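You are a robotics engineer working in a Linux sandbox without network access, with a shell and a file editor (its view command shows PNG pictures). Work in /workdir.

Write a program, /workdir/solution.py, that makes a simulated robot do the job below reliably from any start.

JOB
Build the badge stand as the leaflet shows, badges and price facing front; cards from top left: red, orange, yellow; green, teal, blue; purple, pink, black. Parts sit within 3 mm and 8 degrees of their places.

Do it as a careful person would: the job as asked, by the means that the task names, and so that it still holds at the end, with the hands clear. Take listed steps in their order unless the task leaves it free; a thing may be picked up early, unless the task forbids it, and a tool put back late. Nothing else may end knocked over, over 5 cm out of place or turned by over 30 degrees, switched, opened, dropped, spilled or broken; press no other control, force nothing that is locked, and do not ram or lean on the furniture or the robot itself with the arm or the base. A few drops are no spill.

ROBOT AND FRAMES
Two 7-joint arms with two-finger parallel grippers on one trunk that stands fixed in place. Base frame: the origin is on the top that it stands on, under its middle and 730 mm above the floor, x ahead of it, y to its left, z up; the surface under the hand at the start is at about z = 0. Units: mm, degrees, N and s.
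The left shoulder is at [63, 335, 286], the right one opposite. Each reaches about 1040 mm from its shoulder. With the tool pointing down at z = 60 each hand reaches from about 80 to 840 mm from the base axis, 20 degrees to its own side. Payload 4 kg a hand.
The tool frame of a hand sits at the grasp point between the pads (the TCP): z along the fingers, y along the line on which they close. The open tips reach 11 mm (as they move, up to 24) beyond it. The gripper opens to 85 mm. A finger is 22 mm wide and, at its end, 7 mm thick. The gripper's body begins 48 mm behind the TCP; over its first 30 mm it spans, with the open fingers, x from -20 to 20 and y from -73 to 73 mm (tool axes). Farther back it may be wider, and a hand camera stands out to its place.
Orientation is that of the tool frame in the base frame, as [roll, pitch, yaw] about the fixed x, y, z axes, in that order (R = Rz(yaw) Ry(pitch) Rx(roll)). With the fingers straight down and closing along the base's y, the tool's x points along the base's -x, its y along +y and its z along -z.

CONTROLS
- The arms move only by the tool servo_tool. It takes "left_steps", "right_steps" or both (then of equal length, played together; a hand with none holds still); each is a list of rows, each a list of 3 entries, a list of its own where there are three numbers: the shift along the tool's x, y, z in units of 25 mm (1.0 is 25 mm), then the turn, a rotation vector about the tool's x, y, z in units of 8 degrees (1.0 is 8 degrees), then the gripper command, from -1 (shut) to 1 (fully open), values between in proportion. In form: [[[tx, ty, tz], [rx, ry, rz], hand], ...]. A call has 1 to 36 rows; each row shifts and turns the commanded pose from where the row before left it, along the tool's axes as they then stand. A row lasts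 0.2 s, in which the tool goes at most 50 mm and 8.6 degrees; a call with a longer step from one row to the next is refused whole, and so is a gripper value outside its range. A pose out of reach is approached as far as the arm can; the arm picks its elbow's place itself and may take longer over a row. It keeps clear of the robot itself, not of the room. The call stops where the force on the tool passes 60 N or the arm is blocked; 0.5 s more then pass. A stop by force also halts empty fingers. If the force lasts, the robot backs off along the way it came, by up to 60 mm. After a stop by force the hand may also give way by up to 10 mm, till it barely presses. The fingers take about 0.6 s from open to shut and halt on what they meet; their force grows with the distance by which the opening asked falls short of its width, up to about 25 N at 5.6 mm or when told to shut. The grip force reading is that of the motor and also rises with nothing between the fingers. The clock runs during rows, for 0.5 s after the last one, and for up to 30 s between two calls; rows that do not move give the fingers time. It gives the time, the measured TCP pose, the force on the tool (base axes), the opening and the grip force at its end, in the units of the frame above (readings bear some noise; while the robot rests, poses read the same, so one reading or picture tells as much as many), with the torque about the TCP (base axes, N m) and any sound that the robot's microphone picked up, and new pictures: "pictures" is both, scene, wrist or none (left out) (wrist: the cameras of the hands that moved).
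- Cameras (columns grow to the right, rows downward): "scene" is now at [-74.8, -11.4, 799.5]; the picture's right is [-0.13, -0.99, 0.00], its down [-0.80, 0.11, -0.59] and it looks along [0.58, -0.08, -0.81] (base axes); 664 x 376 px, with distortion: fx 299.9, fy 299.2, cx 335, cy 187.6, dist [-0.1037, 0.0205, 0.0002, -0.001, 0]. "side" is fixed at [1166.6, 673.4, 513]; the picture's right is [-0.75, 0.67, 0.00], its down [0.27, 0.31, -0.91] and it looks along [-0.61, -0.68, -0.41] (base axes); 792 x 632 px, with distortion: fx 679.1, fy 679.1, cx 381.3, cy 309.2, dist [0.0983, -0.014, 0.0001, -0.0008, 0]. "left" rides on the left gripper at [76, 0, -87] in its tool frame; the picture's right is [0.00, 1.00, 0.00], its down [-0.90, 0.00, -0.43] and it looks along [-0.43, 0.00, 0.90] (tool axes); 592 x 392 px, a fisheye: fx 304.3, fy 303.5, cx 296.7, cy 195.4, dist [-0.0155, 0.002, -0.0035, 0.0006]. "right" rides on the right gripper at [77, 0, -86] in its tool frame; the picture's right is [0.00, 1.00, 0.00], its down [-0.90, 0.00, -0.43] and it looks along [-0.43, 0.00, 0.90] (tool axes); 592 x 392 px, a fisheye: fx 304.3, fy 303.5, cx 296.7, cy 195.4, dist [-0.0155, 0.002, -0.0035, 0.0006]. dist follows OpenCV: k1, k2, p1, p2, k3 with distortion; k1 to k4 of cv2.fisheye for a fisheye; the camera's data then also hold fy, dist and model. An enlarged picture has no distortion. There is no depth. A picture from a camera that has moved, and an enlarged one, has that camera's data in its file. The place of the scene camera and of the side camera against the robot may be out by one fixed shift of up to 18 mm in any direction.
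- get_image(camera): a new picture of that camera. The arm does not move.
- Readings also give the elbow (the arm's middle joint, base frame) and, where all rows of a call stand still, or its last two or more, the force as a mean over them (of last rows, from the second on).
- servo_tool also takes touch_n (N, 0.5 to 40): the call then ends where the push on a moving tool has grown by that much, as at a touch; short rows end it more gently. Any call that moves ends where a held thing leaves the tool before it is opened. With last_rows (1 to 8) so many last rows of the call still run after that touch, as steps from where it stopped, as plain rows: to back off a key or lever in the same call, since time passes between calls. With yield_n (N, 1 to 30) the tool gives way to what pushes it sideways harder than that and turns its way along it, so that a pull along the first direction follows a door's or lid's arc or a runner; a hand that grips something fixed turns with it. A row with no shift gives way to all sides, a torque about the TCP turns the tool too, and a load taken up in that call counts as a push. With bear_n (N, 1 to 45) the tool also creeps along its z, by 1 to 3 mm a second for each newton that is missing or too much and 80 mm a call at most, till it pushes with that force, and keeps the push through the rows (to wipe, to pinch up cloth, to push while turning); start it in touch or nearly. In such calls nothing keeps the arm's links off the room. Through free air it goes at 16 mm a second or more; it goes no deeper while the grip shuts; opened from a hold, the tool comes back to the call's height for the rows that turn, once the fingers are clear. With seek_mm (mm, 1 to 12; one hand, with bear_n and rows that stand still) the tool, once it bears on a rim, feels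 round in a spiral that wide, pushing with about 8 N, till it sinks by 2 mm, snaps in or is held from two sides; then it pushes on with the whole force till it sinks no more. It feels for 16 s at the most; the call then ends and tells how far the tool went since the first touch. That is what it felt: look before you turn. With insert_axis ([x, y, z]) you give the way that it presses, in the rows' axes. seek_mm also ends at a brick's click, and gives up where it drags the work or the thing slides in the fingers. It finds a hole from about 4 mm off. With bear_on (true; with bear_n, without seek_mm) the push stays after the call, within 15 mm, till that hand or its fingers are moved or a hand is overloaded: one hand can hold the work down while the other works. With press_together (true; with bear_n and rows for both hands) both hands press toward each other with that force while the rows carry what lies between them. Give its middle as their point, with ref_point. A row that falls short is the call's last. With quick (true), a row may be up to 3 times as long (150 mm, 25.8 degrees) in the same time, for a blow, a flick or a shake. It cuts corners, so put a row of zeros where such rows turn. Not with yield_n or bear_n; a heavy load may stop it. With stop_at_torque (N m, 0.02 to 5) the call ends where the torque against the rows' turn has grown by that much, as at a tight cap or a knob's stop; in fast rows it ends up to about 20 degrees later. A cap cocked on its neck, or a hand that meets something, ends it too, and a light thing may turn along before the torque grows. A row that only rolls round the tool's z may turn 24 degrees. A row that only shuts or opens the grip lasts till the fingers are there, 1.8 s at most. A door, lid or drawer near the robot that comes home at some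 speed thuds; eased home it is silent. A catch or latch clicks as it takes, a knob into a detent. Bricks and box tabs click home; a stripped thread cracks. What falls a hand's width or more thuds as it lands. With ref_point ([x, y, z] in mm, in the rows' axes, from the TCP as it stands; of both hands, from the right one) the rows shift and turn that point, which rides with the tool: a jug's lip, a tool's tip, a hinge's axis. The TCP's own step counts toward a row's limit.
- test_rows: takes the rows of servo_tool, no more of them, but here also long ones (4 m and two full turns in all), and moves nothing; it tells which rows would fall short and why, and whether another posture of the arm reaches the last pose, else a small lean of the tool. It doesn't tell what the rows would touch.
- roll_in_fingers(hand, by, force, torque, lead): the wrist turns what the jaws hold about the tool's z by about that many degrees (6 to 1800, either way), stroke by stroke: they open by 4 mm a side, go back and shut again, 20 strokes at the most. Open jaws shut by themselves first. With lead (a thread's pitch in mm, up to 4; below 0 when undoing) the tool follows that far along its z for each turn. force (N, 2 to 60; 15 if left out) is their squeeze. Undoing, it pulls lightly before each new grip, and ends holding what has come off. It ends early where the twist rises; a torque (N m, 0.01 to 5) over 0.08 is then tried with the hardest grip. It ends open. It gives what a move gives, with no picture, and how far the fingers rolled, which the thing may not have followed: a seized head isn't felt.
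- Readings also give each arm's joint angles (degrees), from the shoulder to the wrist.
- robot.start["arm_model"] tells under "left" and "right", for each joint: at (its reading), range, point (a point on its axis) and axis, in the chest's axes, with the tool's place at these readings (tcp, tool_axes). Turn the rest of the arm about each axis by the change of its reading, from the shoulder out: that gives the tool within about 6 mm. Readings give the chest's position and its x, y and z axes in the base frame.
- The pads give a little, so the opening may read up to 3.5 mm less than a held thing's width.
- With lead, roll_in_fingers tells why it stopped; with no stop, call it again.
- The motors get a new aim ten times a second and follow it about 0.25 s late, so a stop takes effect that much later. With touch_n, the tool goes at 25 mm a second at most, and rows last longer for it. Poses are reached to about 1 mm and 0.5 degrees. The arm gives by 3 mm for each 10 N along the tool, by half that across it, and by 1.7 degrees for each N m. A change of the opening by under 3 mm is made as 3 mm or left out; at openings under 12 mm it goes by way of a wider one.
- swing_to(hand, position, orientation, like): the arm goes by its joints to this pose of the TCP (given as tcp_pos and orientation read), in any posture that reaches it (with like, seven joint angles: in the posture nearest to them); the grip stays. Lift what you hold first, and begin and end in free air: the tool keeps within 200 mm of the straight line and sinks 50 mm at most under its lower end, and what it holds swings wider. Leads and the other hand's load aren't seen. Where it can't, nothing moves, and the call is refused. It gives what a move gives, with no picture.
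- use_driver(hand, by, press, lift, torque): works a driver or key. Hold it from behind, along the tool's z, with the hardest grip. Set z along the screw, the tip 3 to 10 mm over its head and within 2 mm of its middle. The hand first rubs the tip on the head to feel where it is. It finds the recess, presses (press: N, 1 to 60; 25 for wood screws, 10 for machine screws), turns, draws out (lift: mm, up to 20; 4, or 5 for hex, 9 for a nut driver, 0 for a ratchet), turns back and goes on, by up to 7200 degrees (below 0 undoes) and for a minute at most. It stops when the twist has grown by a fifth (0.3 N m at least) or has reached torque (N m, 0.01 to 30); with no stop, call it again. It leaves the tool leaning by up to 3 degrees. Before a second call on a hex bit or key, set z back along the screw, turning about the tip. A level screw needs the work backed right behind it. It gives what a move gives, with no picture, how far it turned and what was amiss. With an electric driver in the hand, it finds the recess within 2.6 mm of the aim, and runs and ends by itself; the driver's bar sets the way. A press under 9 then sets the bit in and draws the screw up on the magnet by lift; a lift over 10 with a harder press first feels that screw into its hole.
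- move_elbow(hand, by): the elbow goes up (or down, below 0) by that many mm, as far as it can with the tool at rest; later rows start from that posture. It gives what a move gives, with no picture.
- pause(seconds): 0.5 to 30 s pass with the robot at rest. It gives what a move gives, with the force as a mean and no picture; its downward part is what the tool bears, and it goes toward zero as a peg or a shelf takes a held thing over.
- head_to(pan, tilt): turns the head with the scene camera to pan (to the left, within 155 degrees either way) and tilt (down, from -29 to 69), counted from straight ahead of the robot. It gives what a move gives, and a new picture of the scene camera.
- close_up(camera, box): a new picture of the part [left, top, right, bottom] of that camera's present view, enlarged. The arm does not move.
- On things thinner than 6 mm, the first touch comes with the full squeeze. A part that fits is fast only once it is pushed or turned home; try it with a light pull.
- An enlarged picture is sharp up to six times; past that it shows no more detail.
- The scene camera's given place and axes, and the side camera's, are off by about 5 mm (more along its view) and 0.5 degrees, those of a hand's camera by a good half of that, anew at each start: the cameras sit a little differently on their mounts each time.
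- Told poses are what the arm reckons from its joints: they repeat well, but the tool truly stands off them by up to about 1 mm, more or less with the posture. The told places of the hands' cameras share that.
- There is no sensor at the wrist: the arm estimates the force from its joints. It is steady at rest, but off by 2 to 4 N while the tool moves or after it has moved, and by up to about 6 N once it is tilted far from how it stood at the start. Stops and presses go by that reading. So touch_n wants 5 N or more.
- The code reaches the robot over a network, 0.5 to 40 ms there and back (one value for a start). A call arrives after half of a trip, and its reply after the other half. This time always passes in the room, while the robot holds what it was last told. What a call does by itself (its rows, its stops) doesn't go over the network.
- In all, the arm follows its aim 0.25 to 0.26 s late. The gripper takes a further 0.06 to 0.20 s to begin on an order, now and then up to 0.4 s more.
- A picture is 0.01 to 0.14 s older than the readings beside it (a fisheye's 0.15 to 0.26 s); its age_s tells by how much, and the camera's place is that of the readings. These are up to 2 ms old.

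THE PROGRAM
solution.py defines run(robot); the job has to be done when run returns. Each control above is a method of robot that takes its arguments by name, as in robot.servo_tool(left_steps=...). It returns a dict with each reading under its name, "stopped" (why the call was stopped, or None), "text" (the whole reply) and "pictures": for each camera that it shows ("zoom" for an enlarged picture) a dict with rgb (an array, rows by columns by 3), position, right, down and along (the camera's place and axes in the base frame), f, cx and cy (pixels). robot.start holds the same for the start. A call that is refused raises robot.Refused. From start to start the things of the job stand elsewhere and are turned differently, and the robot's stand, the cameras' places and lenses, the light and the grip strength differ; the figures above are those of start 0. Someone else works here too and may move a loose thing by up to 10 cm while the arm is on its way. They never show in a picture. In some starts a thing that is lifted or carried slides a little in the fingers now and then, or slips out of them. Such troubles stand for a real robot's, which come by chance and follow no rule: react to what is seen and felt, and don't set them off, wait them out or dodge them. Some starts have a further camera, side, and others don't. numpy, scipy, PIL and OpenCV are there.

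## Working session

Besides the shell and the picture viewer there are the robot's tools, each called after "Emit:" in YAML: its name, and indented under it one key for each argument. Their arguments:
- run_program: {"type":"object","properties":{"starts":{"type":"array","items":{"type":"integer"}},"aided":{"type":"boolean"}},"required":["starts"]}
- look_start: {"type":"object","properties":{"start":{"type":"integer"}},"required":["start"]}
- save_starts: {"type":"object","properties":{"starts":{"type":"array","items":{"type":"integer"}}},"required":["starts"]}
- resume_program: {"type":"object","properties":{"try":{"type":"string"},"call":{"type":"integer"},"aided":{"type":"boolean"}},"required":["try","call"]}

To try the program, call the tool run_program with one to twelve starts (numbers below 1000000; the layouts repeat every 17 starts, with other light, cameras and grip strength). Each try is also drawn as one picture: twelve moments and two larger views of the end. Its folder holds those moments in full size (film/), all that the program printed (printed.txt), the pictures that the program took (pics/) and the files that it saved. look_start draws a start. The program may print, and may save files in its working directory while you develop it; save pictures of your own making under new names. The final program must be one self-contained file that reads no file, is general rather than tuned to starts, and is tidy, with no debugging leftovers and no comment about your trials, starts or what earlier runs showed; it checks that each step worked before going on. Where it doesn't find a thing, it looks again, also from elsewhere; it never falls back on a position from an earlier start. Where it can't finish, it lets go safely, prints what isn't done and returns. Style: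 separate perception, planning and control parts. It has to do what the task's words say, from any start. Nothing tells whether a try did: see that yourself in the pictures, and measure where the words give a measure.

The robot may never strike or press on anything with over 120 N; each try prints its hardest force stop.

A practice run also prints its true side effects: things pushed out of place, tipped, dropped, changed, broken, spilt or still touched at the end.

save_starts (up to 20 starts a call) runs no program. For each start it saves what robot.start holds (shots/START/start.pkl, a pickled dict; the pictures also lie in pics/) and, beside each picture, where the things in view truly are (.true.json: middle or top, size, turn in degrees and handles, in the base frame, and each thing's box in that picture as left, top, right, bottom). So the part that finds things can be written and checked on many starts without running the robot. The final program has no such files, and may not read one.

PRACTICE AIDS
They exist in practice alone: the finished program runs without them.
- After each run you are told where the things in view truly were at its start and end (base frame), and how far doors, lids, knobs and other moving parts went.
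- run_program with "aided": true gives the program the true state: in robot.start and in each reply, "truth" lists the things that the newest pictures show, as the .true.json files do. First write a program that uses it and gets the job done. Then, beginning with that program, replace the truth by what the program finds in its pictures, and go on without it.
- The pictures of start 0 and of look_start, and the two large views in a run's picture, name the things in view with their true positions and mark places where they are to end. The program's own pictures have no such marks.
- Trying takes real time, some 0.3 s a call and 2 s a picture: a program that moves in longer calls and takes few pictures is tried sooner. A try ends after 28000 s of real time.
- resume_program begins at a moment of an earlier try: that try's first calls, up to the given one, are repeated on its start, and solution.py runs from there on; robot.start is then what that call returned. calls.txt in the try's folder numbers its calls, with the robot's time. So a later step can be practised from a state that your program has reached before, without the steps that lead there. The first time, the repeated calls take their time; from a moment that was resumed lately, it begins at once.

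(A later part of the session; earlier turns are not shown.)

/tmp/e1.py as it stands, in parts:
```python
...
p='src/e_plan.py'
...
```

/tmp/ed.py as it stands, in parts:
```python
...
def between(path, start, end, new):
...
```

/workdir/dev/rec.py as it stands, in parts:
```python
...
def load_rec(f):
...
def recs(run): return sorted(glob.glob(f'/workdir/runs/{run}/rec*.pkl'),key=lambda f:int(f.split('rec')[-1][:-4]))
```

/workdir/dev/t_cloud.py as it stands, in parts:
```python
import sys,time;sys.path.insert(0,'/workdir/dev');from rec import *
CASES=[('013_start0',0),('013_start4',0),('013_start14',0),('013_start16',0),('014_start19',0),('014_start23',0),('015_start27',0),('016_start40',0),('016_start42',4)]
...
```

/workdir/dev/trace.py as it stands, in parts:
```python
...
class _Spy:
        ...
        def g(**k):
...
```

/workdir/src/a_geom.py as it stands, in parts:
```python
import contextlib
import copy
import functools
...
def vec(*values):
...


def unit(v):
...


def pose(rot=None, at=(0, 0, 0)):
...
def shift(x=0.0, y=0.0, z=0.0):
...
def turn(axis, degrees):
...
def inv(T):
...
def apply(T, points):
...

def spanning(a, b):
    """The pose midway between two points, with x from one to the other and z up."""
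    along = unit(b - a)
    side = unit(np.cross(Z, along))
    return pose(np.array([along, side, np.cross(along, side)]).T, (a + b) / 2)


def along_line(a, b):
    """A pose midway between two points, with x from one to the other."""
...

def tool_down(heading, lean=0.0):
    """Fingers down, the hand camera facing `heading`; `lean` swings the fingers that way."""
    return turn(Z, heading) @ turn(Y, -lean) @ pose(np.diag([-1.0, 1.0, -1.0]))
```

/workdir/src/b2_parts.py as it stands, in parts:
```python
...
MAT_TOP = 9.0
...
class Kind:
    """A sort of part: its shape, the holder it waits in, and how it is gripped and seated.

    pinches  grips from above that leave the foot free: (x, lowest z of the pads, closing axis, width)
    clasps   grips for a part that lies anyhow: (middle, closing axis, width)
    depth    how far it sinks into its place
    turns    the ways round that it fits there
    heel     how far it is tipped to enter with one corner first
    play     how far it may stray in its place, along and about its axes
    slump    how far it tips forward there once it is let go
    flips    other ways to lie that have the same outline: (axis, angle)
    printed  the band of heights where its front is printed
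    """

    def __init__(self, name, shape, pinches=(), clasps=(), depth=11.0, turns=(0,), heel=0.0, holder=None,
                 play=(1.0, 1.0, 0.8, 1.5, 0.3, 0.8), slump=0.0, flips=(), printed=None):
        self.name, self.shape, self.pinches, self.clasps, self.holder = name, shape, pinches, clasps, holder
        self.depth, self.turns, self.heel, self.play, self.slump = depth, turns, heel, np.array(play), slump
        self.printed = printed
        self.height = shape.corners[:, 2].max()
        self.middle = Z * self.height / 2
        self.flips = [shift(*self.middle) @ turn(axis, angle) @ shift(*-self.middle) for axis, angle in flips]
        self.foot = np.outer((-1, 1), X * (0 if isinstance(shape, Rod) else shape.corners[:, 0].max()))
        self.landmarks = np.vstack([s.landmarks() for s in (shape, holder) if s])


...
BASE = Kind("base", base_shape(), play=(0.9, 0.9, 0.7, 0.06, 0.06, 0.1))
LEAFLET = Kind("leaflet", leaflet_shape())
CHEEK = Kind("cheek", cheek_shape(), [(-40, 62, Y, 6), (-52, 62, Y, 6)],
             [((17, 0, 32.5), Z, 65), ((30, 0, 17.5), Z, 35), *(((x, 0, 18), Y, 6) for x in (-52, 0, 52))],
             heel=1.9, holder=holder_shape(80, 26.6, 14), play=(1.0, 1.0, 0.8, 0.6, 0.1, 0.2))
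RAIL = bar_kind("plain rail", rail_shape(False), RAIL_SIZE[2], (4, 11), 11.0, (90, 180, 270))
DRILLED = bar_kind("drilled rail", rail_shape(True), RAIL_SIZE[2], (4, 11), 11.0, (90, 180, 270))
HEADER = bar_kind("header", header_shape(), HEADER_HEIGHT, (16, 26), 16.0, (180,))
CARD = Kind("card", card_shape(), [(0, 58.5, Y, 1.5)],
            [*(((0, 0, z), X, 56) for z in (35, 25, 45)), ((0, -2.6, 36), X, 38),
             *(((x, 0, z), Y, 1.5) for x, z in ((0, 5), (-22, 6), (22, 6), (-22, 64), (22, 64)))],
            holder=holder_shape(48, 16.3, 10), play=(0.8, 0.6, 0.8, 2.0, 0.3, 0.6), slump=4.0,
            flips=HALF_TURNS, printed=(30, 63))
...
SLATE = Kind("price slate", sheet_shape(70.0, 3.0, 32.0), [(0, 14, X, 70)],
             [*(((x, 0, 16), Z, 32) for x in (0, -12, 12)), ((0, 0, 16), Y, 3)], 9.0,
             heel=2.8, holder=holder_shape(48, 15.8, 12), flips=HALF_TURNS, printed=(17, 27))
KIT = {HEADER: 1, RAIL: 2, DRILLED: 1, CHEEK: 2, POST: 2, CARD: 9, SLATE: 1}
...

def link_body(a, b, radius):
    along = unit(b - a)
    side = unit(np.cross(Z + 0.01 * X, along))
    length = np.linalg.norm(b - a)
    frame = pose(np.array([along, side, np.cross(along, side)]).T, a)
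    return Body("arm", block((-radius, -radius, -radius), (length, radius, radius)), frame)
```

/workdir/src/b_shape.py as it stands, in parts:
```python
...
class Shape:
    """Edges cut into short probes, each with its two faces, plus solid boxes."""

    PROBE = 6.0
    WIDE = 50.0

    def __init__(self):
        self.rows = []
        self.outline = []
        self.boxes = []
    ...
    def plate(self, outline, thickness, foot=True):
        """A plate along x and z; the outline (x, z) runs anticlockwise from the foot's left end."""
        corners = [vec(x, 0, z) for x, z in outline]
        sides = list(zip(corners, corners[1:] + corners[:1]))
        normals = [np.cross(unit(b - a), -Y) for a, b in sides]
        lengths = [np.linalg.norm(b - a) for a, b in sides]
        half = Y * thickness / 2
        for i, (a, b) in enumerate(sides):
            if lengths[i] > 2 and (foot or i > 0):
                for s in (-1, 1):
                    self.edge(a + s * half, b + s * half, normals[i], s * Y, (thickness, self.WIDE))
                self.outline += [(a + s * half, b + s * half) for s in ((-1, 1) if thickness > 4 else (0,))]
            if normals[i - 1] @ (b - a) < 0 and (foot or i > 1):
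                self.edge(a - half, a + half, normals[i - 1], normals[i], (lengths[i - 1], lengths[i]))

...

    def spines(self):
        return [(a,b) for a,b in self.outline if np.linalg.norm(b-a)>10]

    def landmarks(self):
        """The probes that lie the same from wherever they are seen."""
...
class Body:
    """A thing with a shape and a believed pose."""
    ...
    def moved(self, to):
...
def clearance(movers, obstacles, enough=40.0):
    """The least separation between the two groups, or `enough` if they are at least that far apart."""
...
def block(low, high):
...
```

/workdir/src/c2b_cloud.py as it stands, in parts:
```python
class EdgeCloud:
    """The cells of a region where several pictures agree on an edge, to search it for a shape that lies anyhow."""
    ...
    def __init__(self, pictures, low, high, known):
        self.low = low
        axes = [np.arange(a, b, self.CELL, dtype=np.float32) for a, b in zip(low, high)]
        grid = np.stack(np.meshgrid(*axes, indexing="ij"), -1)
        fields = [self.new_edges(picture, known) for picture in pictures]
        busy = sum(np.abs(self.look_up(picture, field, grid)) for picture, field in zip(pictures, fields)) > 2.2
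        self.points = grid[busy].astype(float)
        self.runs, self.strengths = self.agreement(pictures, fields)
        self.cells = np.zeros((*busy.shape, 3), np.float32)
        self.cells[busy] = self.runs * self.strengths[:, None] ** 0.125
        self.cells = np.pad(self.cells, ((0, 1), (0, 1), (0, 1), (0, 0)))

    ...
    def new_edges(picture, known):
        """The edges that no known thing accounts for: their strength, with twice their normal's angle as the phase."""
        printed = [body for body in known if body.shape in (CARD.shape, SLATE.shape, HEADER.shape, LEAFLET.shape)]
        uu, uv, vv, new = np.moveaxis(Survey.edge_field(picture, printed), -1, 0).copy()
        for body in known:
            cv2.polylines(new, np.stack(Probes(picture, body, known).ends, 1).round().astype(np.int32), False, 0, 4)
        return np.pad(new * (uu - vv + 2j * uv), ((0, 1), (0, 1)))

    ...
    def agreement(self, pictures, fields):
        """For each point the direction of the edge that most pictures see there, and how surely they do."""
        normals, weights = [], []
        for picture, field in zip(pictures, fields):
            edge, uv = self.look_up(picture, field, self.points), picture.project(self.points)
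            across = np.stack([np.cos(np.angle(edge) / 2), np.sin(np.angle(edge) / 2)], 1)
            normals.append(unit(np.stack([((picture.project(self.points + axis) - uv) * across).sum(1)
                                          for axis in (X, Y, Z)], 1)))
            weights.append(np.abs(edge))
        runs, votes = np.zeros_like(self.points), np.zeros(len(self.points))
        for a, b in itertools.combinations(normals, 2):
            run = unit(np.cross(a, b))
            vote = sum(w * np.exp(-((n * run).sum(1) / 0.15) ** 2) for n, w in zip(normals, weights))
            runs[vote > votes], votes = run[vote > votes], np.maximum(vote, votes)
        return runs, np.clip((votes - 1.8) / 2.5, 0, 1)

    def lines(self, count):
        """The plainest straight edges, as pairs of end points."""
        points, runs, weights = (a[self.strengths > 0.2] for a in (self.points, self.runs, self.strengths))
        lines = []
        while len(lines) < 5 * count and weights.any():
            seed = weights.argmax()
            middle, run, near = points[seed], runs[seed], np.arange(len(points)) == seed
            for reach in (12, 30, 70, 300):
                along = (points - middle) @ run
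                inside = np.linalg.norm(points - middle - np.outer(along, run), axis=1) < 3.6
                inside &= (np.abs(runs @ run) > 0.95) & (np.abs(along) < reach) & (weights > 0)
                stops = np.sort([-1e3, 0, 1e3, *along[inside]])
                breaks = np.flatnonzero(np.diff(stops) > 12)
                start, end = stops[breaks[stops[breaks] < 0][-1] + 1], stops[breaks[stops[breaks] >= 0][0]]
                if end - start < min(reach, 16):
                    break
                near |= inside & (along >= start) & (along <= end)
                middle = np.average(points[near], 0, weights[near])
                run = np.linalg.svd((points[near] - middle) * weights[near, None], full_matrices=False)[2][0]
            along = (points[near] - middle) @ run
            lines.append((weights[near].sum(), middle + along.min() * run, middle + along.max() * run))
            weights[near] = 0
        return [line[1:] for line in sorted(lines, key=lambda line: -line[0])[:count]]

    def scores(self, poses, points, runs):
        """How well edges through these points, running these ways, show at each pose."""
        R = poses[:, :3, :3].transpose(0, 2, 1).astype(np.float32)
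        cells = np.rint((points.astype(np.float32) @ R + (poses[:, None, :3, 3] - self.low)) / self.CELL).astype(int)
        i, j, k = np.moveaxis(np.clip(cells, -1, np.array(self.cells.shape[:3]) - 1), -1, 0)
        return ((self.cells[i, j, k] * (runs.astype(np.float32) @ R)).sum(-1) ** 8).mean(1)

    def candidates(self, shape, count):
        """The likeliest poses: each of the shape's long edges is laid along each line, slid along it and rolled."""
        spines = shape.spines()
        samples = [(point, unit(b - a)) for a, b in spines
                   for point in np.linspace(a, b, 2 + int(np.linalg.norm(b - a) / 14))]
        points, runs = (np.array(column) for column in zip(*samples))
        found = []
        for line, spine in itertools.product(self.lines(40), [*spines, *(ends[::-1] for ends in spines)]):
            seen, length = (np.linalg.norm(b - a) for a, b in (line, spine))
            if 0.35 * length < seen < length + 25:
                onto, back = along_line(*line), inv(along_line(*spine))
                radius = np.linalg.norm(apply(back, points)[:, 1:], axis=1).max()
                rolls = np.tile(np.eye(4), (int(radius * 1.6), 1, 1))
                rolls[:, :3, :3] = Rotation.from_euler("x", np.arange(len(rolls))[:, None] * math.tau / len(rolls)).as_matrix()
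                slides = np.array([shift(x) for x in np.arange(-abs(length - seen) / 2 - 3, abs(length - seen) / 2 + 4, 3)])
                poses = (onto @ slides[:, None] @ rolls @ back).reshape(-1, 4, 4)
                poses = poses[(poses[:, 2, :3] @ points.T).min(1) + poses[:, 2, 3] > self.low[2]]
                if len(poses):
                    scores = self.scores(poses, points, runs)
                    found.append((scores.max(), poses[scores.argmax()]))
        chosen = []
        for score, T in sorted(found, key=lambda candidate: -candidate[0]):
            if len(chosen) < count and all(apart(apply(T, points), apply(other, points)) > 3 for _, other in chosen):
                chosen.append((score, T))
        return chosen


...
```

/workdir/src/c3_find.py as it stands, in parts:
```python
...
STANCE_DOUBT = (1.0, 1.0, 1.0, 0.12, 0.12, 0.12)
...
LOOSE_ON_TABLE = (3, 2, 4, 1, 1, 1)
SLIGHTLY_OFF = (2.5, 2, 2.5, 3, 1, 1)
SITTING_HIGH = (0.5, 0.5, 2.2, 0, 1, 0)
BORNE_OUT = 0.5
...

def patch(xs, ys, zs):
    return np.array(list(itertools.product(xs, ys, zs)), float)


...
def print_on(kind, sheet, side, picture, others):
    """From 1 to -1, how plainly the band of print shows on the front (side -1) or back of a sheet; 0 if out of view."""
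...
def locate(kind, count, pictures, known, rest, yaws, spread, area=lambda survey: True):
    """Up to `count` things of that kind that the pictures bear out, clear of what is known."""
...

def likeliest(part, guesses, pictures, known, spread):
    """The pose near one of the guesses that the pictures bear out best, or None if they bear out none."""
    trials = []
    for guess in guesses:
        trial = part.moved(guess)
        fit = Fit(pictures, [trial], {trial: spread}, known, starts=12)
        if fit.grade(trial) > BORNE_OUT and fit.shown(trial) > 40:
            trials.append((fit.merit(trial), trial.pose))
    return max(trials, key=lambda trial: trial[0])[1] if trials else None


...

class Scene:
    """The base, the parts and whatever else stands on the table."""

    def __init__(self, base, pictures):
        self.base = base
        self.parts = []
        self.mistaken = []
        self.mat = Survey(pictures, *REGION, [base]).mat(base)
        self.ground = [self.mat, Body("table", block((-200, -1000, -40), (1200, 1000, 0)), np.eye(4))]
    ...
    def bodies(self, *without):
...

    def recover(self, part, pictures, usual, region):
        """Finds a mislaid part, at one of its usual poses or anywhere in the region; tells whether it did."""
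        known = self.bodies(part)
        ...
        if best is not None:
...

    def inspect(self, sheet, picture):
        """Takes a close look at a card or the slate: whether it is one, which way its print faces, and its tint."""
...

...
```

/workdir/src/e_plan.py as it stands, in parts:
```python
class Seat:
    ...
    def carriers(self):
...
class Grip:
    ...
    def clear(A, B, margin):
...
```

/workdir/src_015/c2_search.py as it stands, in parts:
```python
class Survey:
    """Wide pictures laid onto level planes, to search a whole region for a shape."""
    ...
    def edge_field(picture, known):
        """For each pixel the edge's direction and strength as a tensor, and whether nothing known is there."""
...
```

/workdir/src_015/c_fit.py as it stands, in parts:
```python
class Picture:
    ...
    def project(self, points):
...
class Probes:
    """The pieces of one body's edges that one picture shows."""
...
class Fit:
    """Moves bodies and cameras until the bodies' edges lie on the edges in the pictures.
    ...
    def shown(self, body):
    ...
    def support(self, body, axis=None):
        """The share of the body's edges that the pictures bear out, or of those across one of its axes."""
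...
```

View /tmp/m.png

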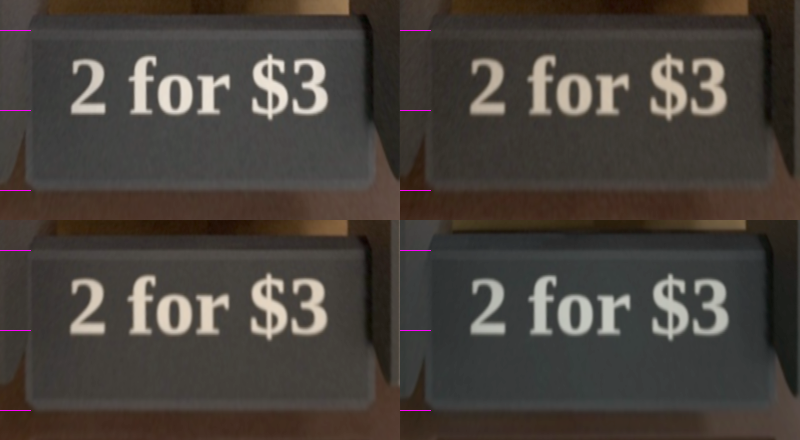

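```bash
cd /workdir && cat > /tmp/e.py <<'EOF'
import sys
sys.path.insert(0,'/workdir/dev');from ed import *
# shapes
sub('src/b_shape.py','''    def spines(self):
        return [(a,b) for a,b in self.outline if np.linalg.norm(b-a)>10]

''','')
sub('src/b_shape.py','''                self.outline += [(a + s * half, b + s * half) for s in ((-1, 1) if thickness > 4 else (0,))]
''','''            if lengths[i] > 10:
                self.outline += [(a + s * half, b + s * half) for s in ((-1, 1) if thickness > 4 else (0,))]
''')
sub('src/b_shape.py','''"""Edges cut into short probes, each with its two faces, plus solid boxes."""''','''"""Edges cut into short probes, each with its two faces, plus the outline's long edges whole, plus solid boxes."""''')
sub('src/b2_parts.py','printed=(17, 27)','printed=(19.5, 27)')
between('src/b2_parts.py','def link_body(',None,'''def link_body(a, b, radius):
    half = np.linalg.norm(b - a) / 2
    return Body("arm", block((-half - radius, -radius, -radius), (half, radius, radius)), spanning(a, b))


''')
between('src/a_geom.py','def spanning(','def tool_down(','''def spanning(a, b):
    """The pose midway between two points, with x from one to the other and z up."""
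    along = unit(b - a)
    side = unit(np.cross(Z + 1e-4 * X, along))
    return pose(np.array([along, side, np.cross(along, side)]).T, (a + b) / 2)


''')
# cloud
c='src/c2b_cloud.py'
sub(c,'onto, back = along_line(*line), inv(along_line(*spine))','onto, back = spanning(*line), inv(spanning(*spine))')
sub(c,'        spines = shape.spines()\n','        spines = shape.outline\n')
sub(c,'''        return np.pad(new * (uu - vv + 2j * uv), ((0, 1), (0, 1)))''','''        steepness = (uu + vv) / (1.001 - uu - vv) + 1e-6
        crest = np.sqrt(steepness / ndimage.maximum_filter(steepness, 5))
        return np.pad(new * crest * (uu - vv + 2j * uv), ((0, 1), (0, 1)))''')
sub(c,'''            along = (points[near] - middle) @ run
            lines.append((weights[near].sum(), middle + along.min() * run, middle + along.max() * run))
            weights[near] = 0
''','''            along = (points - middle) @ run
            along = np.clip(along, along[near].min(), along[near].max())
            lines.append((weights[near].sum(), middle + along.min() * run, middle + along.max() * run))
            weights[(np.linalg.norm(points - middle - np.outer(along, run), axis=1) < 7) & (np.abs(runs @ run) > 0.9) | near] = 0
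''')
sub(c,'for picture, field in zip(pictures, fields)) > 2.2','for picture, field in zip(pictures, fields)) > 1.9')
sub(c,'np.clip((votes - 1.8) / 2.5, 0, 1)','np.clip((votes - 1.5) / 3, 0, 1)')
EOF
python3 /tmp/e.py; python3 dev/t_cloud.py
```

```text
013_start0 drilled rail 137772 5.1 2.0 7.0 [(0.45, [555.0, -221.0, 21.0]), (0.44, [567.0, -221.0, 20.0]), (0.43, [558.0, -220.0, 20.0]), (0.42, [562.0, -220.0, 20.0])]
013_start4 cheek 167832 5.5 3.3 8.8 [(0.3, [677.0, -23.0, 32.0]), (0.29, [677.0, -24.0, 36.0]), (0.28, [676.0, -28.0, 31.0]), (0.26, [681.0, -23.0, 35.0])]
013_start14 cheek 111928 4.6 2.4 10.1 [(0.24, [617.0, -32.0, 31.0]), (0.22, [625.0, -31.0, 26.0]), (0.21, [626.0, -32.0, 30.0]), (0.2, [630.0, -32.0, 25.0])]
013_start16 red card 21048 3.7 0.4 1.3 [(0.27, [579.0, 174.0, 23.0]), (0.25, [397.0, 122.0, 2.0]), (0.22, [399.0, 122.0, 0.0]), (0.2, [572.0, 166.0, 23.0])]
014_start19 cheek 109995 4.5 1.7 10.0 [(0.24, [662.0, -60.0, 30.0]), (0.24, [664.0, -61.0, 33.0]), (0.23, [662.0, -60.0, 33.0]), (0.2, [756.0, -57.0, 20.0])]
014_start23 plain rail 110035 4.7 2.0 4.5 [(0.45, [572.0, -264.0, 20.0]), (0.45, [575.0, -264.0, 21.0]), (0.42, [575.0, -263.0, 22.0]), (0.39, [579.0, -268.0, 16.0])]
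015_start27 cheek 87724 4.6 1.2 10.4 [(0.15, [591.0, 51.0, 72.0]), (0.14, [719.0, 101.0, 37.0]), (0.14, [592.0, 51.0, 74.0]), (0.13, [716.0, 95.0, 37.0])]
016_start40 cheek 108486 5.1 1.9 10.5 [(0.29, [795.0, 130.0, 1.0]), (0.23, [794.0, 131.0, 5.0]), (0.2, [795.0, 129.0, -1.0]), (0.19, [724.0, 159.0, 29.0])]
016_start42 blue card 44378 3.9 0.7 1.7 [(0.25, [536.0, 222.0, 10.0]), (0.24, [585.0, 231.0, 23.0]), (0.23, [535.0, 291.0, 40.0]), (0.23, [537.0, 219.0, 11.0])]
```

View /tmp/m.png

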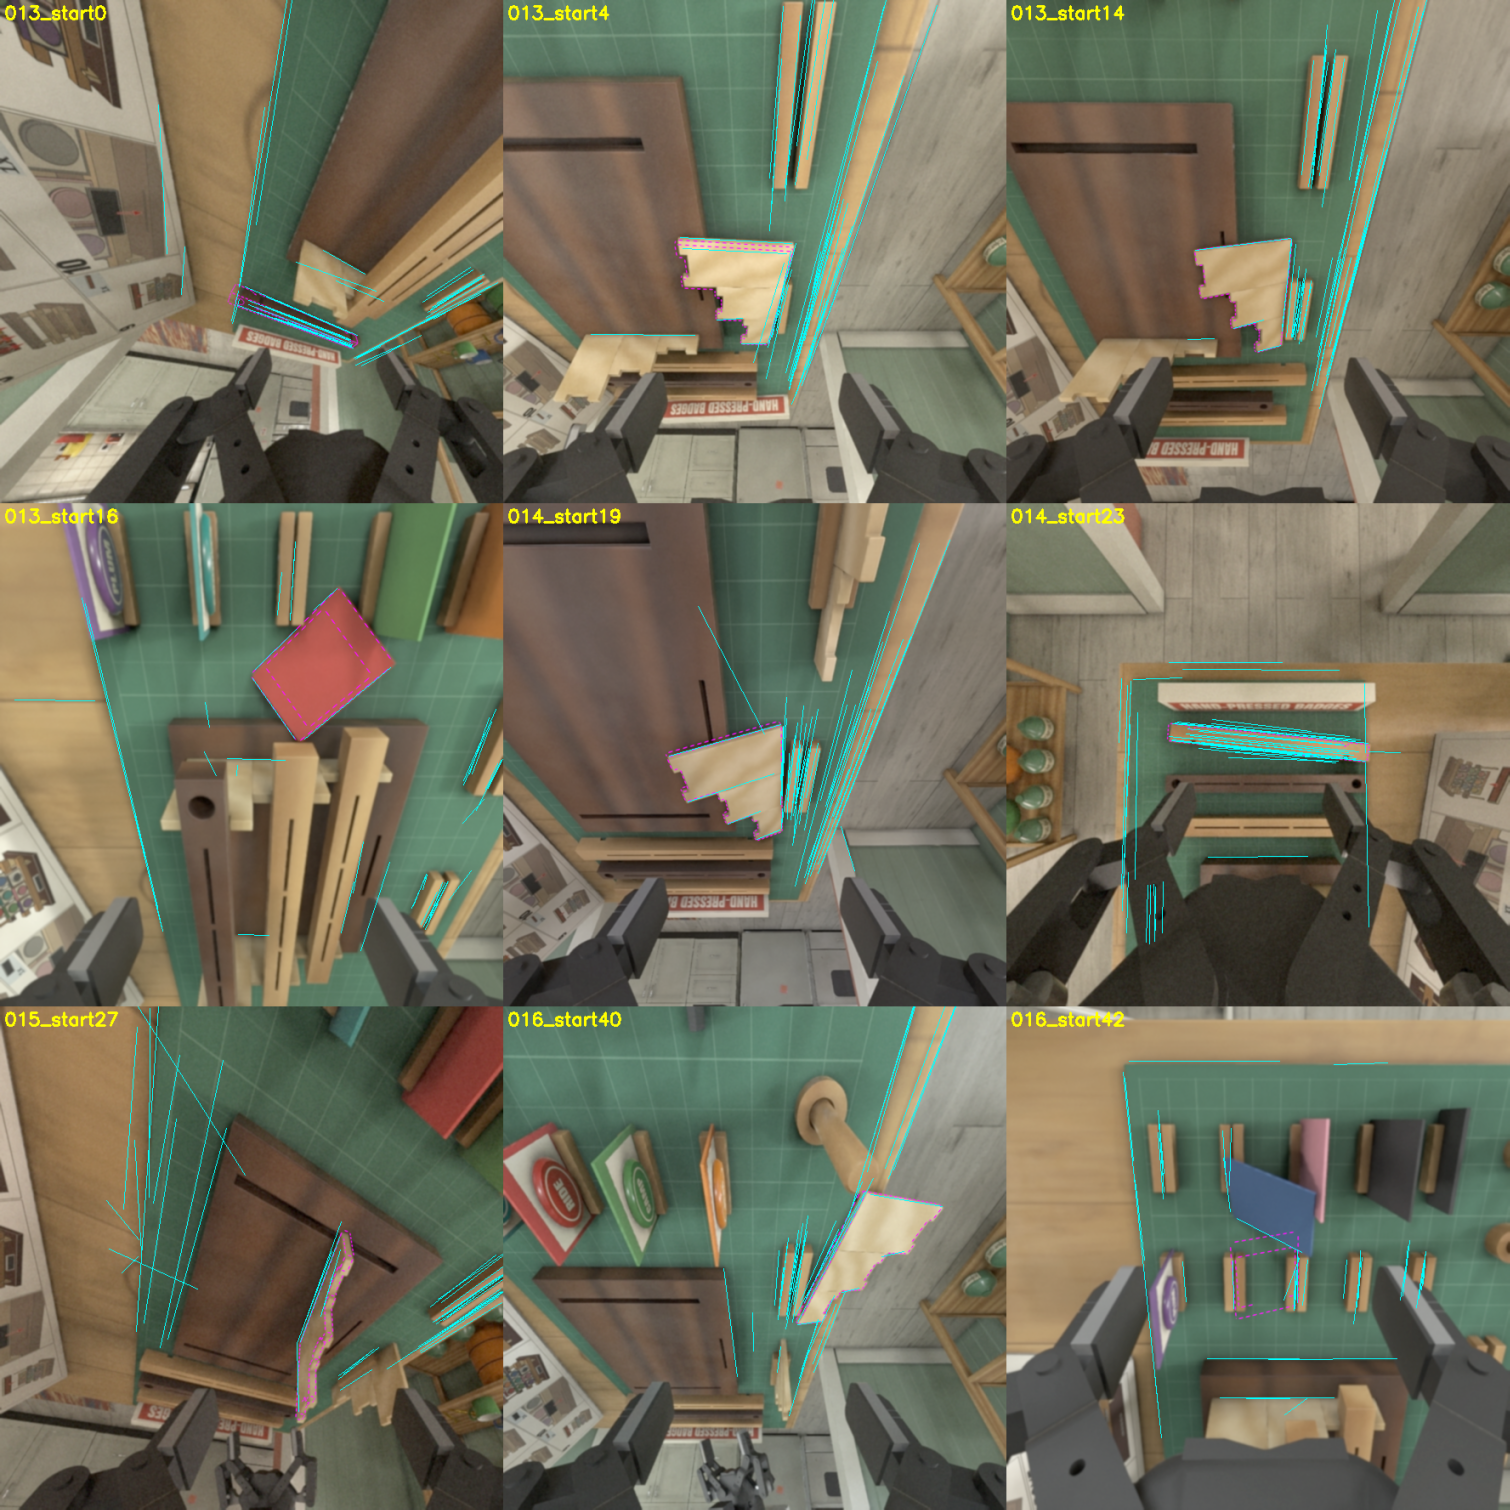

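```bash
cd /workdir && cat > /tmp/e.py <<'EOF'
import sys
sys.path.insert(0,'/workdir/dev');from ed import *
c='src/c2b_cloud.py'
sub(c,'''        printed = [body for body in known if body.shape in (CARD.shape, SLATE.shape, HEADER.shape, LEAFLET.shape)]
        uu, uv, vv, new = np.moveaxis(Survey.edge_field(picture, printed), -1, 0).copy()''','''        plain = [kind.shape for kind in (BASE, CHEEK, RAIL, DRILLED)]
        uu, uv, vv, new = np.moveaxis(Survey.edge_field(picture, [b for b in known if b.shape not in plain]), -1, 0).copy()''')
sub(c,'''crest = np.sqrt(steepness / ndimage.maximum_filter(steepness, 5))''','''crest = (steepness / ndimage.maximum_filter(steepness, 5))**THIN''')
sub(c,'''        return ((self.cells[i, j, k] * (runs.astype(np.float32) @ R)).sum(-1) ** 8).mean(1)''','''        shown = (self.cells[i, j, k] * (runs.astype(np.float32) @ R)).sum(-1) ** 8
        ways = [np.abs(runs @ axis) > 0.7 for axis in (X, Z)]
        return np.prod([shown[:, way].mean(1) + FLOOR for way in ways if way.any()], 0)''')
EOF
python3 /tmp/e.py
cat > /tmp/t.py <<'EOF'
import sys,time;sys.path.insert(0,'/workdir/dev');from rec import *
CASES=[('013_start0',0,(567,-222,20)),('013_start4',0,(677,-22,34)),('013_start14',0,(618,-31,31)),('013_start16',0,(580,173,23)),('014_start19',0,(662,-60,31)),('014_start23',0,(570,-264,20)),('015_start27',0,(590,51,76)),('016_start40',0,(796,130,1)),('016_start42',4,(536,291,41))]
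g['THIN'],g['FLOOR']=float(sys.argv[1]),float(sys.argv[2]);out=[]
for run,i,true in CASES:
    f=recs(run)[i];S,p,pics,st=load_rec(f);c,r=st['region'];known=S.bodies(p)
    C=EdgeCloud(pics,vec(c[0]-200,c[1]-200,-25),vec(c[0]+200,c[1]+200,150),known)
    cand=C.candidates(p.shape,40);d=[np.linalg.norm(apply(T,p.kind.middle)-true) for s,T in cand]
    out.append(f'{d[0]:.0f}/{next((k for k,x in enumerate(d) if x<4),-1)}/{cand[0][0]/next((s for (s,T),x in zip(cand,d) if x>25),1e-3):.1f}')
print(sys.argv[1:],*out)
EOF
(python3 /tmp/t.py 0 0.1; python3 /tmp/t.py 0.25 0.1) & python3 /tmp/t.py 0.5 0.1; python3 /tmp/t.py 0 0.25; wait
```

```text
['0.5', '0.1'] 1/0/2.6 1/0/1.8 2/0/1.5 1/0/1.1 3/0/1.5 1/0/2.1 4/5/1.5 1/0/2.3 200/11/1.0
['0', '0.1'] 3/0/2.3 2/0/1.6 2/0/2.0 1/0/1.4 1/0/2.0 23/2/1.9 1/0/2.5 3/0/1.9 205/4/1.0
['0', '0.25'] 3/0/1.9 2/0/1.4 2/0/1.7 1/0/1.3 1/0/1.6 23/2/1.3 1/0/1.9 3/0/1.6 209/4/1.0
['0.25', '0.1'] 2/0/2.4 3/0/1.8 4/0/1.5 2/0/1.2 4/0/1.9 1/0/1.9 1/0/1.7 3/0/2.1 87/3/1.0
```

```bash
cd /workdir && cat > src/c2b_cloud.py <<'EOF'
class EdgeCloud:
    """The cells of a region where several pictures agree on an edge, to search it for a shape that lies anyhow."""

    CELL = 2.5

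    def __init__(self, pictures, low, high, known):
        self.low = low
        axes = [np.arange(a, b, self.CELL, dtype=np.float32) for a, b in zip(low, high)]
        grid = np.stack(np.meshgrid(*axes, indexing="ij"), -1)
        fields = [self.new_edges(picture, known) for picture in pictures]
        busy = sum(np.abs(self.look_up(picture, field, grid)) for picture, field in zip(pictures, fields)) > 1.9
        self.points = grid[busy].astype(float)
        self.runs, self.strengths = self.agreement(pictures, fields)
        self.cells = np.zeros((*busy.shape, 3), np.float32)
        self.cells[busy] = self.runs * self.strengths[:, None] ** (1 / 8)
        self.cells = np.pad(self.cells, ((0, 1), (0, 1), (0, 1), (0, 0)))

    @staticmethod
    def new_edges(picture, known):
        """The edges that no known thing accounts for: their strength, with twice their normal's angle as the phase."""
        plain = [kind.shape for kind in (BASE, CHEEK, RAIL, DRILLED)]
        field = Survey.edge_field(picture, [body for body in known if body.shape not in plain])
        uu, uv, vv, new = np.moveaxis(field, -1, 0).copy()
        for body in known:
            cv2.polylines(new, np.stack(Probes(picture, body, known).ends, 1).round().astype(np.int32), False, 0, 4)
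        steepness = (uu + vv) / (1.001 - uu - vv) + 1e-6
        crest = (steepness / ndimage.maximum_filter(steepness, 5)) ** 0.25
        return np.pad(new * crest * (uu - vv + 2j * uv), ((0, 1), (0, 1)))

    @staticmethod
    def look_up(picture, field, points):
        u, v = np.moveaxis(np.clip(picture.project(points).round(), -1, picture.size).astype(int), -1, 0)
        return field[v, u]

    def agreement(self, pictures, fields):
        """For each point the direction of the edge that most pictures see there, and how surely they do."""
        normals, weights = [], []
        for picture, field in zip(pictures, fields):
            edge, uv = self.look_up(picture, field, self.points), picture.project(self.points)
            across = np.stack([np.cos(np.angle(edge) / 2), np.sin(np.angle(edge) / 2)], 1)
            normals.append(unit(np.stack([((picture.project(self.points + axis) - uv) * across).sum(1)
                                          for axis in (X, Y, Z)], 1)))
            weights.append(np.abs(edge))
        runs, votes = np.zeros_like(self.points), np.zeros(len(self.points))
        for a, b in itertools.combinations(normals, 2):
            run = unit(np.cross(a, b))
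            vote = sum(w * np.exp(-((n * run).sum(1) / 0.15) ** 2) for n, w in zip(normals, weights))
            runs[vote > votes], votes = run[vote > votes], np.maximum(vote, votes)
        return runs, np.clip((votes - 1.5) / 3, 0, 1)

    def lines(self, count):
        """The plainest straight edges, as pairs of end points; each is grown from the strongest cell that is left."""
        points, runs, weights = (a[self.strengths > 0.2] for a in (self.points, self.runs, self.strengths))
        lines = []
        while len(lines) < 5 * count and weights.any():
            near = np.arange(len(points)) == weights.argmax()
            middle, run = points[near][0], runs[near][0]
            for reach in (12, 30, 70, 300):
                along = (points - middle) @ run
                aside = np.linalg.norm(points - middle - np.outer(along, run), axis=1)
                inside = (aside < 3.6) & (np.abs(runs @ run) > 0.95) & (np.abs(along) < reach) & (weights > 0)
                stops = np.sort([-1e3, 0, 1e3, *along[inside]])
                breaks = np.flatnonzero(np.diff(stops) > 12)
                start, end = stops[breaks[stops[breaks] < 0][-1] + 1], stops[breaks[stops[breaks] >= 0][0]]
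                if end - start < min(reach, 16):
                    break
                near |= inside & (along >= start) & (along <= end)
                middle = np.average(points[near], 0, weights[near])
                run = np.linalg.svd((points[near] - middle) * weights[near, None], full_matrices=False)[2][0]
            along = (points - middle) @ run
            along = np.clip(along, along[near].min(), along[near].max())
            lines.append((weights[near].sum(), middle + along.min() * run, middle + along.max() * run))
            aside = np.linalg.norm(points - middle - np.outer(along, run), axis=1)
            weights[near | (aside < 7) & (np.abs(runs @ run) > 0.9)] = 0
        return [line[1:] for line in sorted(lines, key=lambda line: -line[0])[:count]]

    def scores(self, poses, points, runs):
        """How well edges through these points, both the level and the upright ones, show at each pose."""
        R = poses[:, :3, :3].transpose(0, 2, 1).astype(np.float32)
        cells = np.rint((points.astype(np.float32) @ R + (poses[:, None, :3, 3] - self.low)) / self.CELL).astype(int)
        i, j, k = np.moveaxis(np.clip(cells, -1, np.array(self.cells.shape[:3]) - 1), -1, 0)
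        shown = (self.cells[i, j, k] * (runs.astype(np.float32) @ R)).sum(-1) ** 8
        ways = [np.abs(runs @ axis) > 0.7 for axis in (X, Z)]
        return np.prod([shown[:, way].mean(1) + 0.1 for way in ways if way.any()], 0)

    def candidates(self, shape):
        """Poses, likeliest first: each of the shape's long edges is laid on each line, slid along it and rolled."""
        samples = [(point, unit(b - a)) for a, b in shape.outline
                   for point in np.linspace(a, b, 2 + int(np.linalg.norm(b - a) / 14))]
        points, runs = (np.array(column) for column in zip(*samples))
        found = []
        for line, edge, way in itertools.product(self.lines(60), shape.outline, (1, -1)):
            seen, length = (np.linalg.norm(b - a) for a, b in (line, edge))
            if 0.3 * length < seen < length + 25:
                back, play = inv(spanning(*edge[::way])), abs(length - seen) / 2 + 3
                count = int(1.6 * np.linalg.norm(apply(back, points)[:, 1:], axis=1).max())
                rolls = np.tile(np.eye(4), (count, 1, 1))
                rolls[:, :3, :3] = Rotation.from_rotvec(np.outer(np.arange(count) * math.tau / count, X)).as_matrix()
                slides = np.array([shift(x) for x in np.arange(-play, play + 1, 3)])
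                poses = (spanning(*line) @ slides[:, None] @ rolls @ back).reshape(-1, 4, 4)
                scores = self.scores(poses, points, runs)
                found.append((scores.max(), poses[scores.argmax()]))
        given = []
        for _, T in sorted(found, key=lambda candidate: -candidate[0]):
            here = apply(T, points)
            if all(np.linalg.norm(here[:, None] - there, axis=-1).min(1).mean() > 3 for there in given):
                given.append(here)
                yield T


EOF
cat > /tmp/e.py <<'EOF'
import sys
sys.path.insert(0,'/workdir/dev');from ed import *
c='src/c3_find.py'
between(c,'def likeliest(','class Scene:','''def try_pose(pictures, part, carriers, guess, spread, scene, starts):
    """Fits the part from one guess: its merit, how plainly all is there, and the poses of the part and its carriers."""
    stances = {picture.stance: picture.stance.pose for picture in pictures}
    trials = [part.moved(guess), *(carrier.moved(carrier.anchor) for carrier in carriers)]
    free = dict(zip(trials, [spread, *(carrier.kind.play for carrier in carriers)]))
    others = scene.bodies(part, *carriers)
    fit = Fit(pictures, trials, {**free, **dict.fromkeys(stances, STANCE_DOUBT)}, others, starts)
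    grade = min([fit.grade(trials[0]), *(fit.support(trial) + 0.25 for trial in trials[1:])])
    merit = sum(map(fit.merit, trials))
    if part.kind.printed and not carriers:
        merit -= 8 * sum(side * print_on(part.kind, trials[0], side, picture, others)
                         for side in (-1, 1) for picture in pictures)
    for stance, given in stances.items():
        stance.pose = given
    return Trial(merit, grade, fit.shown(trials[0]), [trial.pose for trial in trials])


def likeliest(pictures, part, guesses, spread, scene):
    """The best fit that the pictures bear out, from any of the guesses and clear of other things, or None."""
    trials = [try_pose(pictures, part, (), guess, spread, scene, 12) for guess in guesses]
    return max((trial for trial in trials if trial.grade > BORNE_OUT and trial.shown > 25
                and clearance([part.moved(trial.poses[0])], scene.bodies(part, *part.holders)) > -12),
               key=lambda trial: trial.merit, default=None)


def measure(pictures, part, carriers, guesses, scene):
    """Measures the part against what carries it; tells whether the pictures show it.

    Each guess is a pose and how unsure it is; the first stands unless another is plainly better.
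    """
    best = None
    for tried, (guess, spread) in enumerate(guesses):
        if tried == 3 and best.grade > 0.7 and best is first:
            break
        trial = try_pose(pictures, part, carriers, guess, spread, scene, 32)
        if best is None:
            best = first = trial
        elif trial.merit > max(best.merit, first.merit + 3 + 0.025 * trial.shown):
            best = trial
    for body, at in zip([part, *carriers], best.poses if best.grade > BORNE_OUT else []):
        body.pose = at
    return best.grade > BORNE_OUT


''')
sub(c,'''def patch(xs''','''Trial = collections.namedtuple("Trial", "merit grade shown poses")


def patch(xs''')
sub('src/a_geom.py','import contextlib\n','import collections\nimport contextlib\n')
sub(c,'SLIGHTLY_OFF = (2.5, 2, 2.5, 3, 1, 1)','SLIGHTLY_OFF = (2.5, 2, 2.5, 3, 1.5, 1.5)')
between(c,'    def recover(','    def inspect(','''    def recover(self, part, pictures, usual, centre):
        """Finds a mislaid part, at one of its usual poses or lying anyhow near the centre; tells whether it did."""
        known = self.bodies(part)
        best = likeliest(pictures, part, usual, SLIGHTLY_OFF, self)
        if best is None or best.grade < 0.7:
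            cloud = EdgeCloud(pictures, centre * (1, 1, 0) - (210, 210, 20), centre * (1, 1, 0) + (210, 210, 190), known)
            resting = (T for T in cloud.candidates(part.shape) if -7 < clearance([part.moved(T)], known + self.ground) < 7)
            guesses = [*usual, *itertools.islice(resting, 14)]
            if part.kind.holder is None:
                guesses += [bar.pose for bar in locate(part.kind, 2, pictures, known, shift(z=MAT_TOP),
                                                       np.arange(0, 180, 1.5), LOOSE_ON_TABLE)]
            best = likeliest(pictures, part, guesses, SLIGHTLY_OFF, self)
        if best is not None:
            part.pose = best.poses[0]
        return best is not None

    def tell_way_up(self, part, pictures):
        """Finds which way up a part lies whose outline is known; tells whether the pictures show it."""
        best = likeliest(pictures, part, [part.pose @ flip for flip in part.kind.flips], SLIGHTLY_OFF, self)
        if best is not None:
            part.pose = best.poses[0]
        return best is not None

''')
sub('src/b2_parts.py','''        self.flips = [shift(*self.middle) @ turn(axis, angle) @ shift(*-self.middle) for axis, angle in flips]''','''        self.flips = [shift(*self.middle) @ turn(*flip) @ shift(*-self.middle) for flip in ((Z, 0), *flips)]''')
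sub('src/b2_parts.py','    flips    other ways to lie that have the same outline: (axis, angle)','    flips    the ways to lie that have the same outline: (axis, angle)')
EOF
python3 /tmp/e.py
cat > dev/t_rec.py <<'EOF'
import sys,time;sys.path.insert(0,'/workdir/dev');from rec import *
CASES=[('013_start0',0),('013_start4',0),('013_start14',0),('013_start16',0),('014_start19',0),('014_start23',0),('015_start27',0),('016_start40',0),('016_start42',4)]
log=[];T0=g['try_pose']
def tp(pics,part,*a):
    r=T0(pics,part,*a);log.append(f'{apply(r.poses[0],part.kind.middle).round().astype(int)}m{r.merit:.0f}/g{r.grade:.2f}');return r
g['try_pose']=tp
for a in sys.argv[1:]:
    run,i=CASES[int(a)] if a.isdigit() else (a.split(':')[0],int(a.split(':')[1]))
    f=recs(run)[i];S,p,pics,st=load_rec(f);c=st['region'];c=c[0] if isinstance(c,tuple) else c
    t=time.time();log.clear();ok=S.recover(p,pics,st['usual'],c);t=time.time()-t
    print(run,p.name,ok,f'{t:.0f}s',p.middle.round(1),'\n   ',*sorted(set(log),key=lambda s:-float(s.split('m')[1].split('/')[0]))[:7])
    log.clear();S.tell_way_up(p,pics);print('    flips',*[l.split(']')[1] for l in log],'y',p.pose[:3,1],'z',p.pose[:3,2])
EOF
python3 dev/t_rec.py 0 1 2 3 > /tmp/a.txt & python3 dev/t_rec.py 4 5 6 7 8; wait; cat /tmp/a.txt
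```

```text
014_start19 cheek True 61s [663.  -60.9  30.4] 
    [663 -61  31]m324/g0.90 [663 -61  30]m324/g0.90 [663 -61  31]m323/g0.90 [663 -61  30]m77/g0.52 [663 -61  31]m76/g0.52 [669 -60  28]m-2/g0.40 [662  33  32]m-25/g0.35
    flips m324/g0.90 y [ 0.34 -0.    0.94] z [-0.94 -0.08  0.34]
014_start23 plain rail True 42s [ 570.7 -263.4   20.7] 
    [ 571 -263   21]m361/g0.79 [ 571 -263   21]m360/g0.79 [ 571 -263   21]m359/g0.76 [ 571 -263   21]m358/g0.76 [ 570 -263   21]m259/g0.63 [ 571 -263   21]m258/g0.63 [ 571 -263   21]m257/g0.63
    flips m361/g0.79 m256/g0.63 m216/g0.56 m359/g0.76 y [-0.1  -0.99  0.01] z [-0.   -0.01 -1.  ]
015_start27 cheek True 55s [590.3  51.7  76.6] 
    [590  52  76]m230/g0.76 [590  52  77]m230/g0.76 [591  52  77]m229/g0.76 [591  52  76]m226/g0.76 [590  51  75]m169/g0.67 [590  52  76]m-14/g0.38 [591  52  72]m-20/g0.37
    flips m230/g0.76 y [-0.96 -0.26  0.  ] z [0. 0. 1.]
016_start40 cheek True 50s [795.4 129.6   1.3] 
    [795 130   1]m78/g0.53 [795 130   2]m74/g0.52 [757  93  17]m12/g0.42 [559 -79  61]m-16/g0.24 [825 250  44]m-28/g0.33 [826 249  44]m-37/g0.31 [739  22  70]m-49/g0.28
    flips m77/g0.52 y [0.33 0.   0.94] z [ 0.91 -0.26 -0.32]
016_start42 blue card True 29s [535.7 290.   41.9] 
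    [545 137  45]m13/g0.40 [539 138  42]m11/g0.36 [536 290  42]m5/g0.51 [526 146  49]m-1/g0.32 [536 290  41]m-3/g0.51 [562  73 117]m-4/g0.33 [587 137  44]m-11/g0.33
    flips m5/g0.51 m165/g0.84 m-3/g0.51 m158/g0.85 y [-0.61 -0.39  0.69] z [ 0.79 -0.23  0.56]
013_start0 drilled rail True 51s [ 566.7 -221.5   18.7] 
    [ 567 -221   19]m375/g0.79 [ 567 -221   19]m363/g0.80 [ 567 -221   19]m362/g0.80 [ 567 -221   19]m319/g0.76 [ 567 -221   19]m304/g0.76 [ 567 -221   19]m303/g0.75 [ 567 -222   19]m216/g0.59
    flips m362/g0.80 m168/g0.52 m205/g0.58 m305/g0.76 y [-0.   -0.01 -1.  ] z [-0.08 -1.    0.01]
013_start4 cheek True 63s [677.5 -22.1  31.3] 
    [677 -22  31]m315/g0.86 [678 -22  31]m315/g0.86 [678 -22  31]m296/g0.85 [677 -23  31]m281/g0.81 [678 -22  31]m17/g0.43 [683 -23  31]m2/g0.40 [682  24  31]m-28/g0.36
    flips m314/g0.86 y [ 0.09 -0.    1.  ] z [-0.99  0.11  0.09]
013_start14 cheek True 55s [616.8 -32.   30.1] 
    [617 -32  30]m293/g0.89 [617 -32  30]m292/g0.88 [617 -32  30]m292/g0.89 [618 -33  33]m104/g0.58 [623 -32  31]m6/g0.41 [622 -32  27]m3/g0.41 [622 -32  27]m2/g0.40
    flips m293/g0.89 y [ 0.36 -0.    0.93] z [-0.93  0.    0.36]
013_start16 red card True 28s [579.5 173.3  24.1] 
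    [580 173  24]m118/g0.92 [580 173  24]m105/g0.91 [471 126  10]m58/g0.58 [578 165  28]m44/g0.43 [537  80  39]m10/g0.42 [521 -45 148]m-1/g0.38 [454   2  31]m-5/g0.29
    flips m118/g0.92 m-9/g0.48 m106/g0.91 m-10/g0.51 y [-0.32  0.35  0.88] z [0.74 0.68 0.  ]
```

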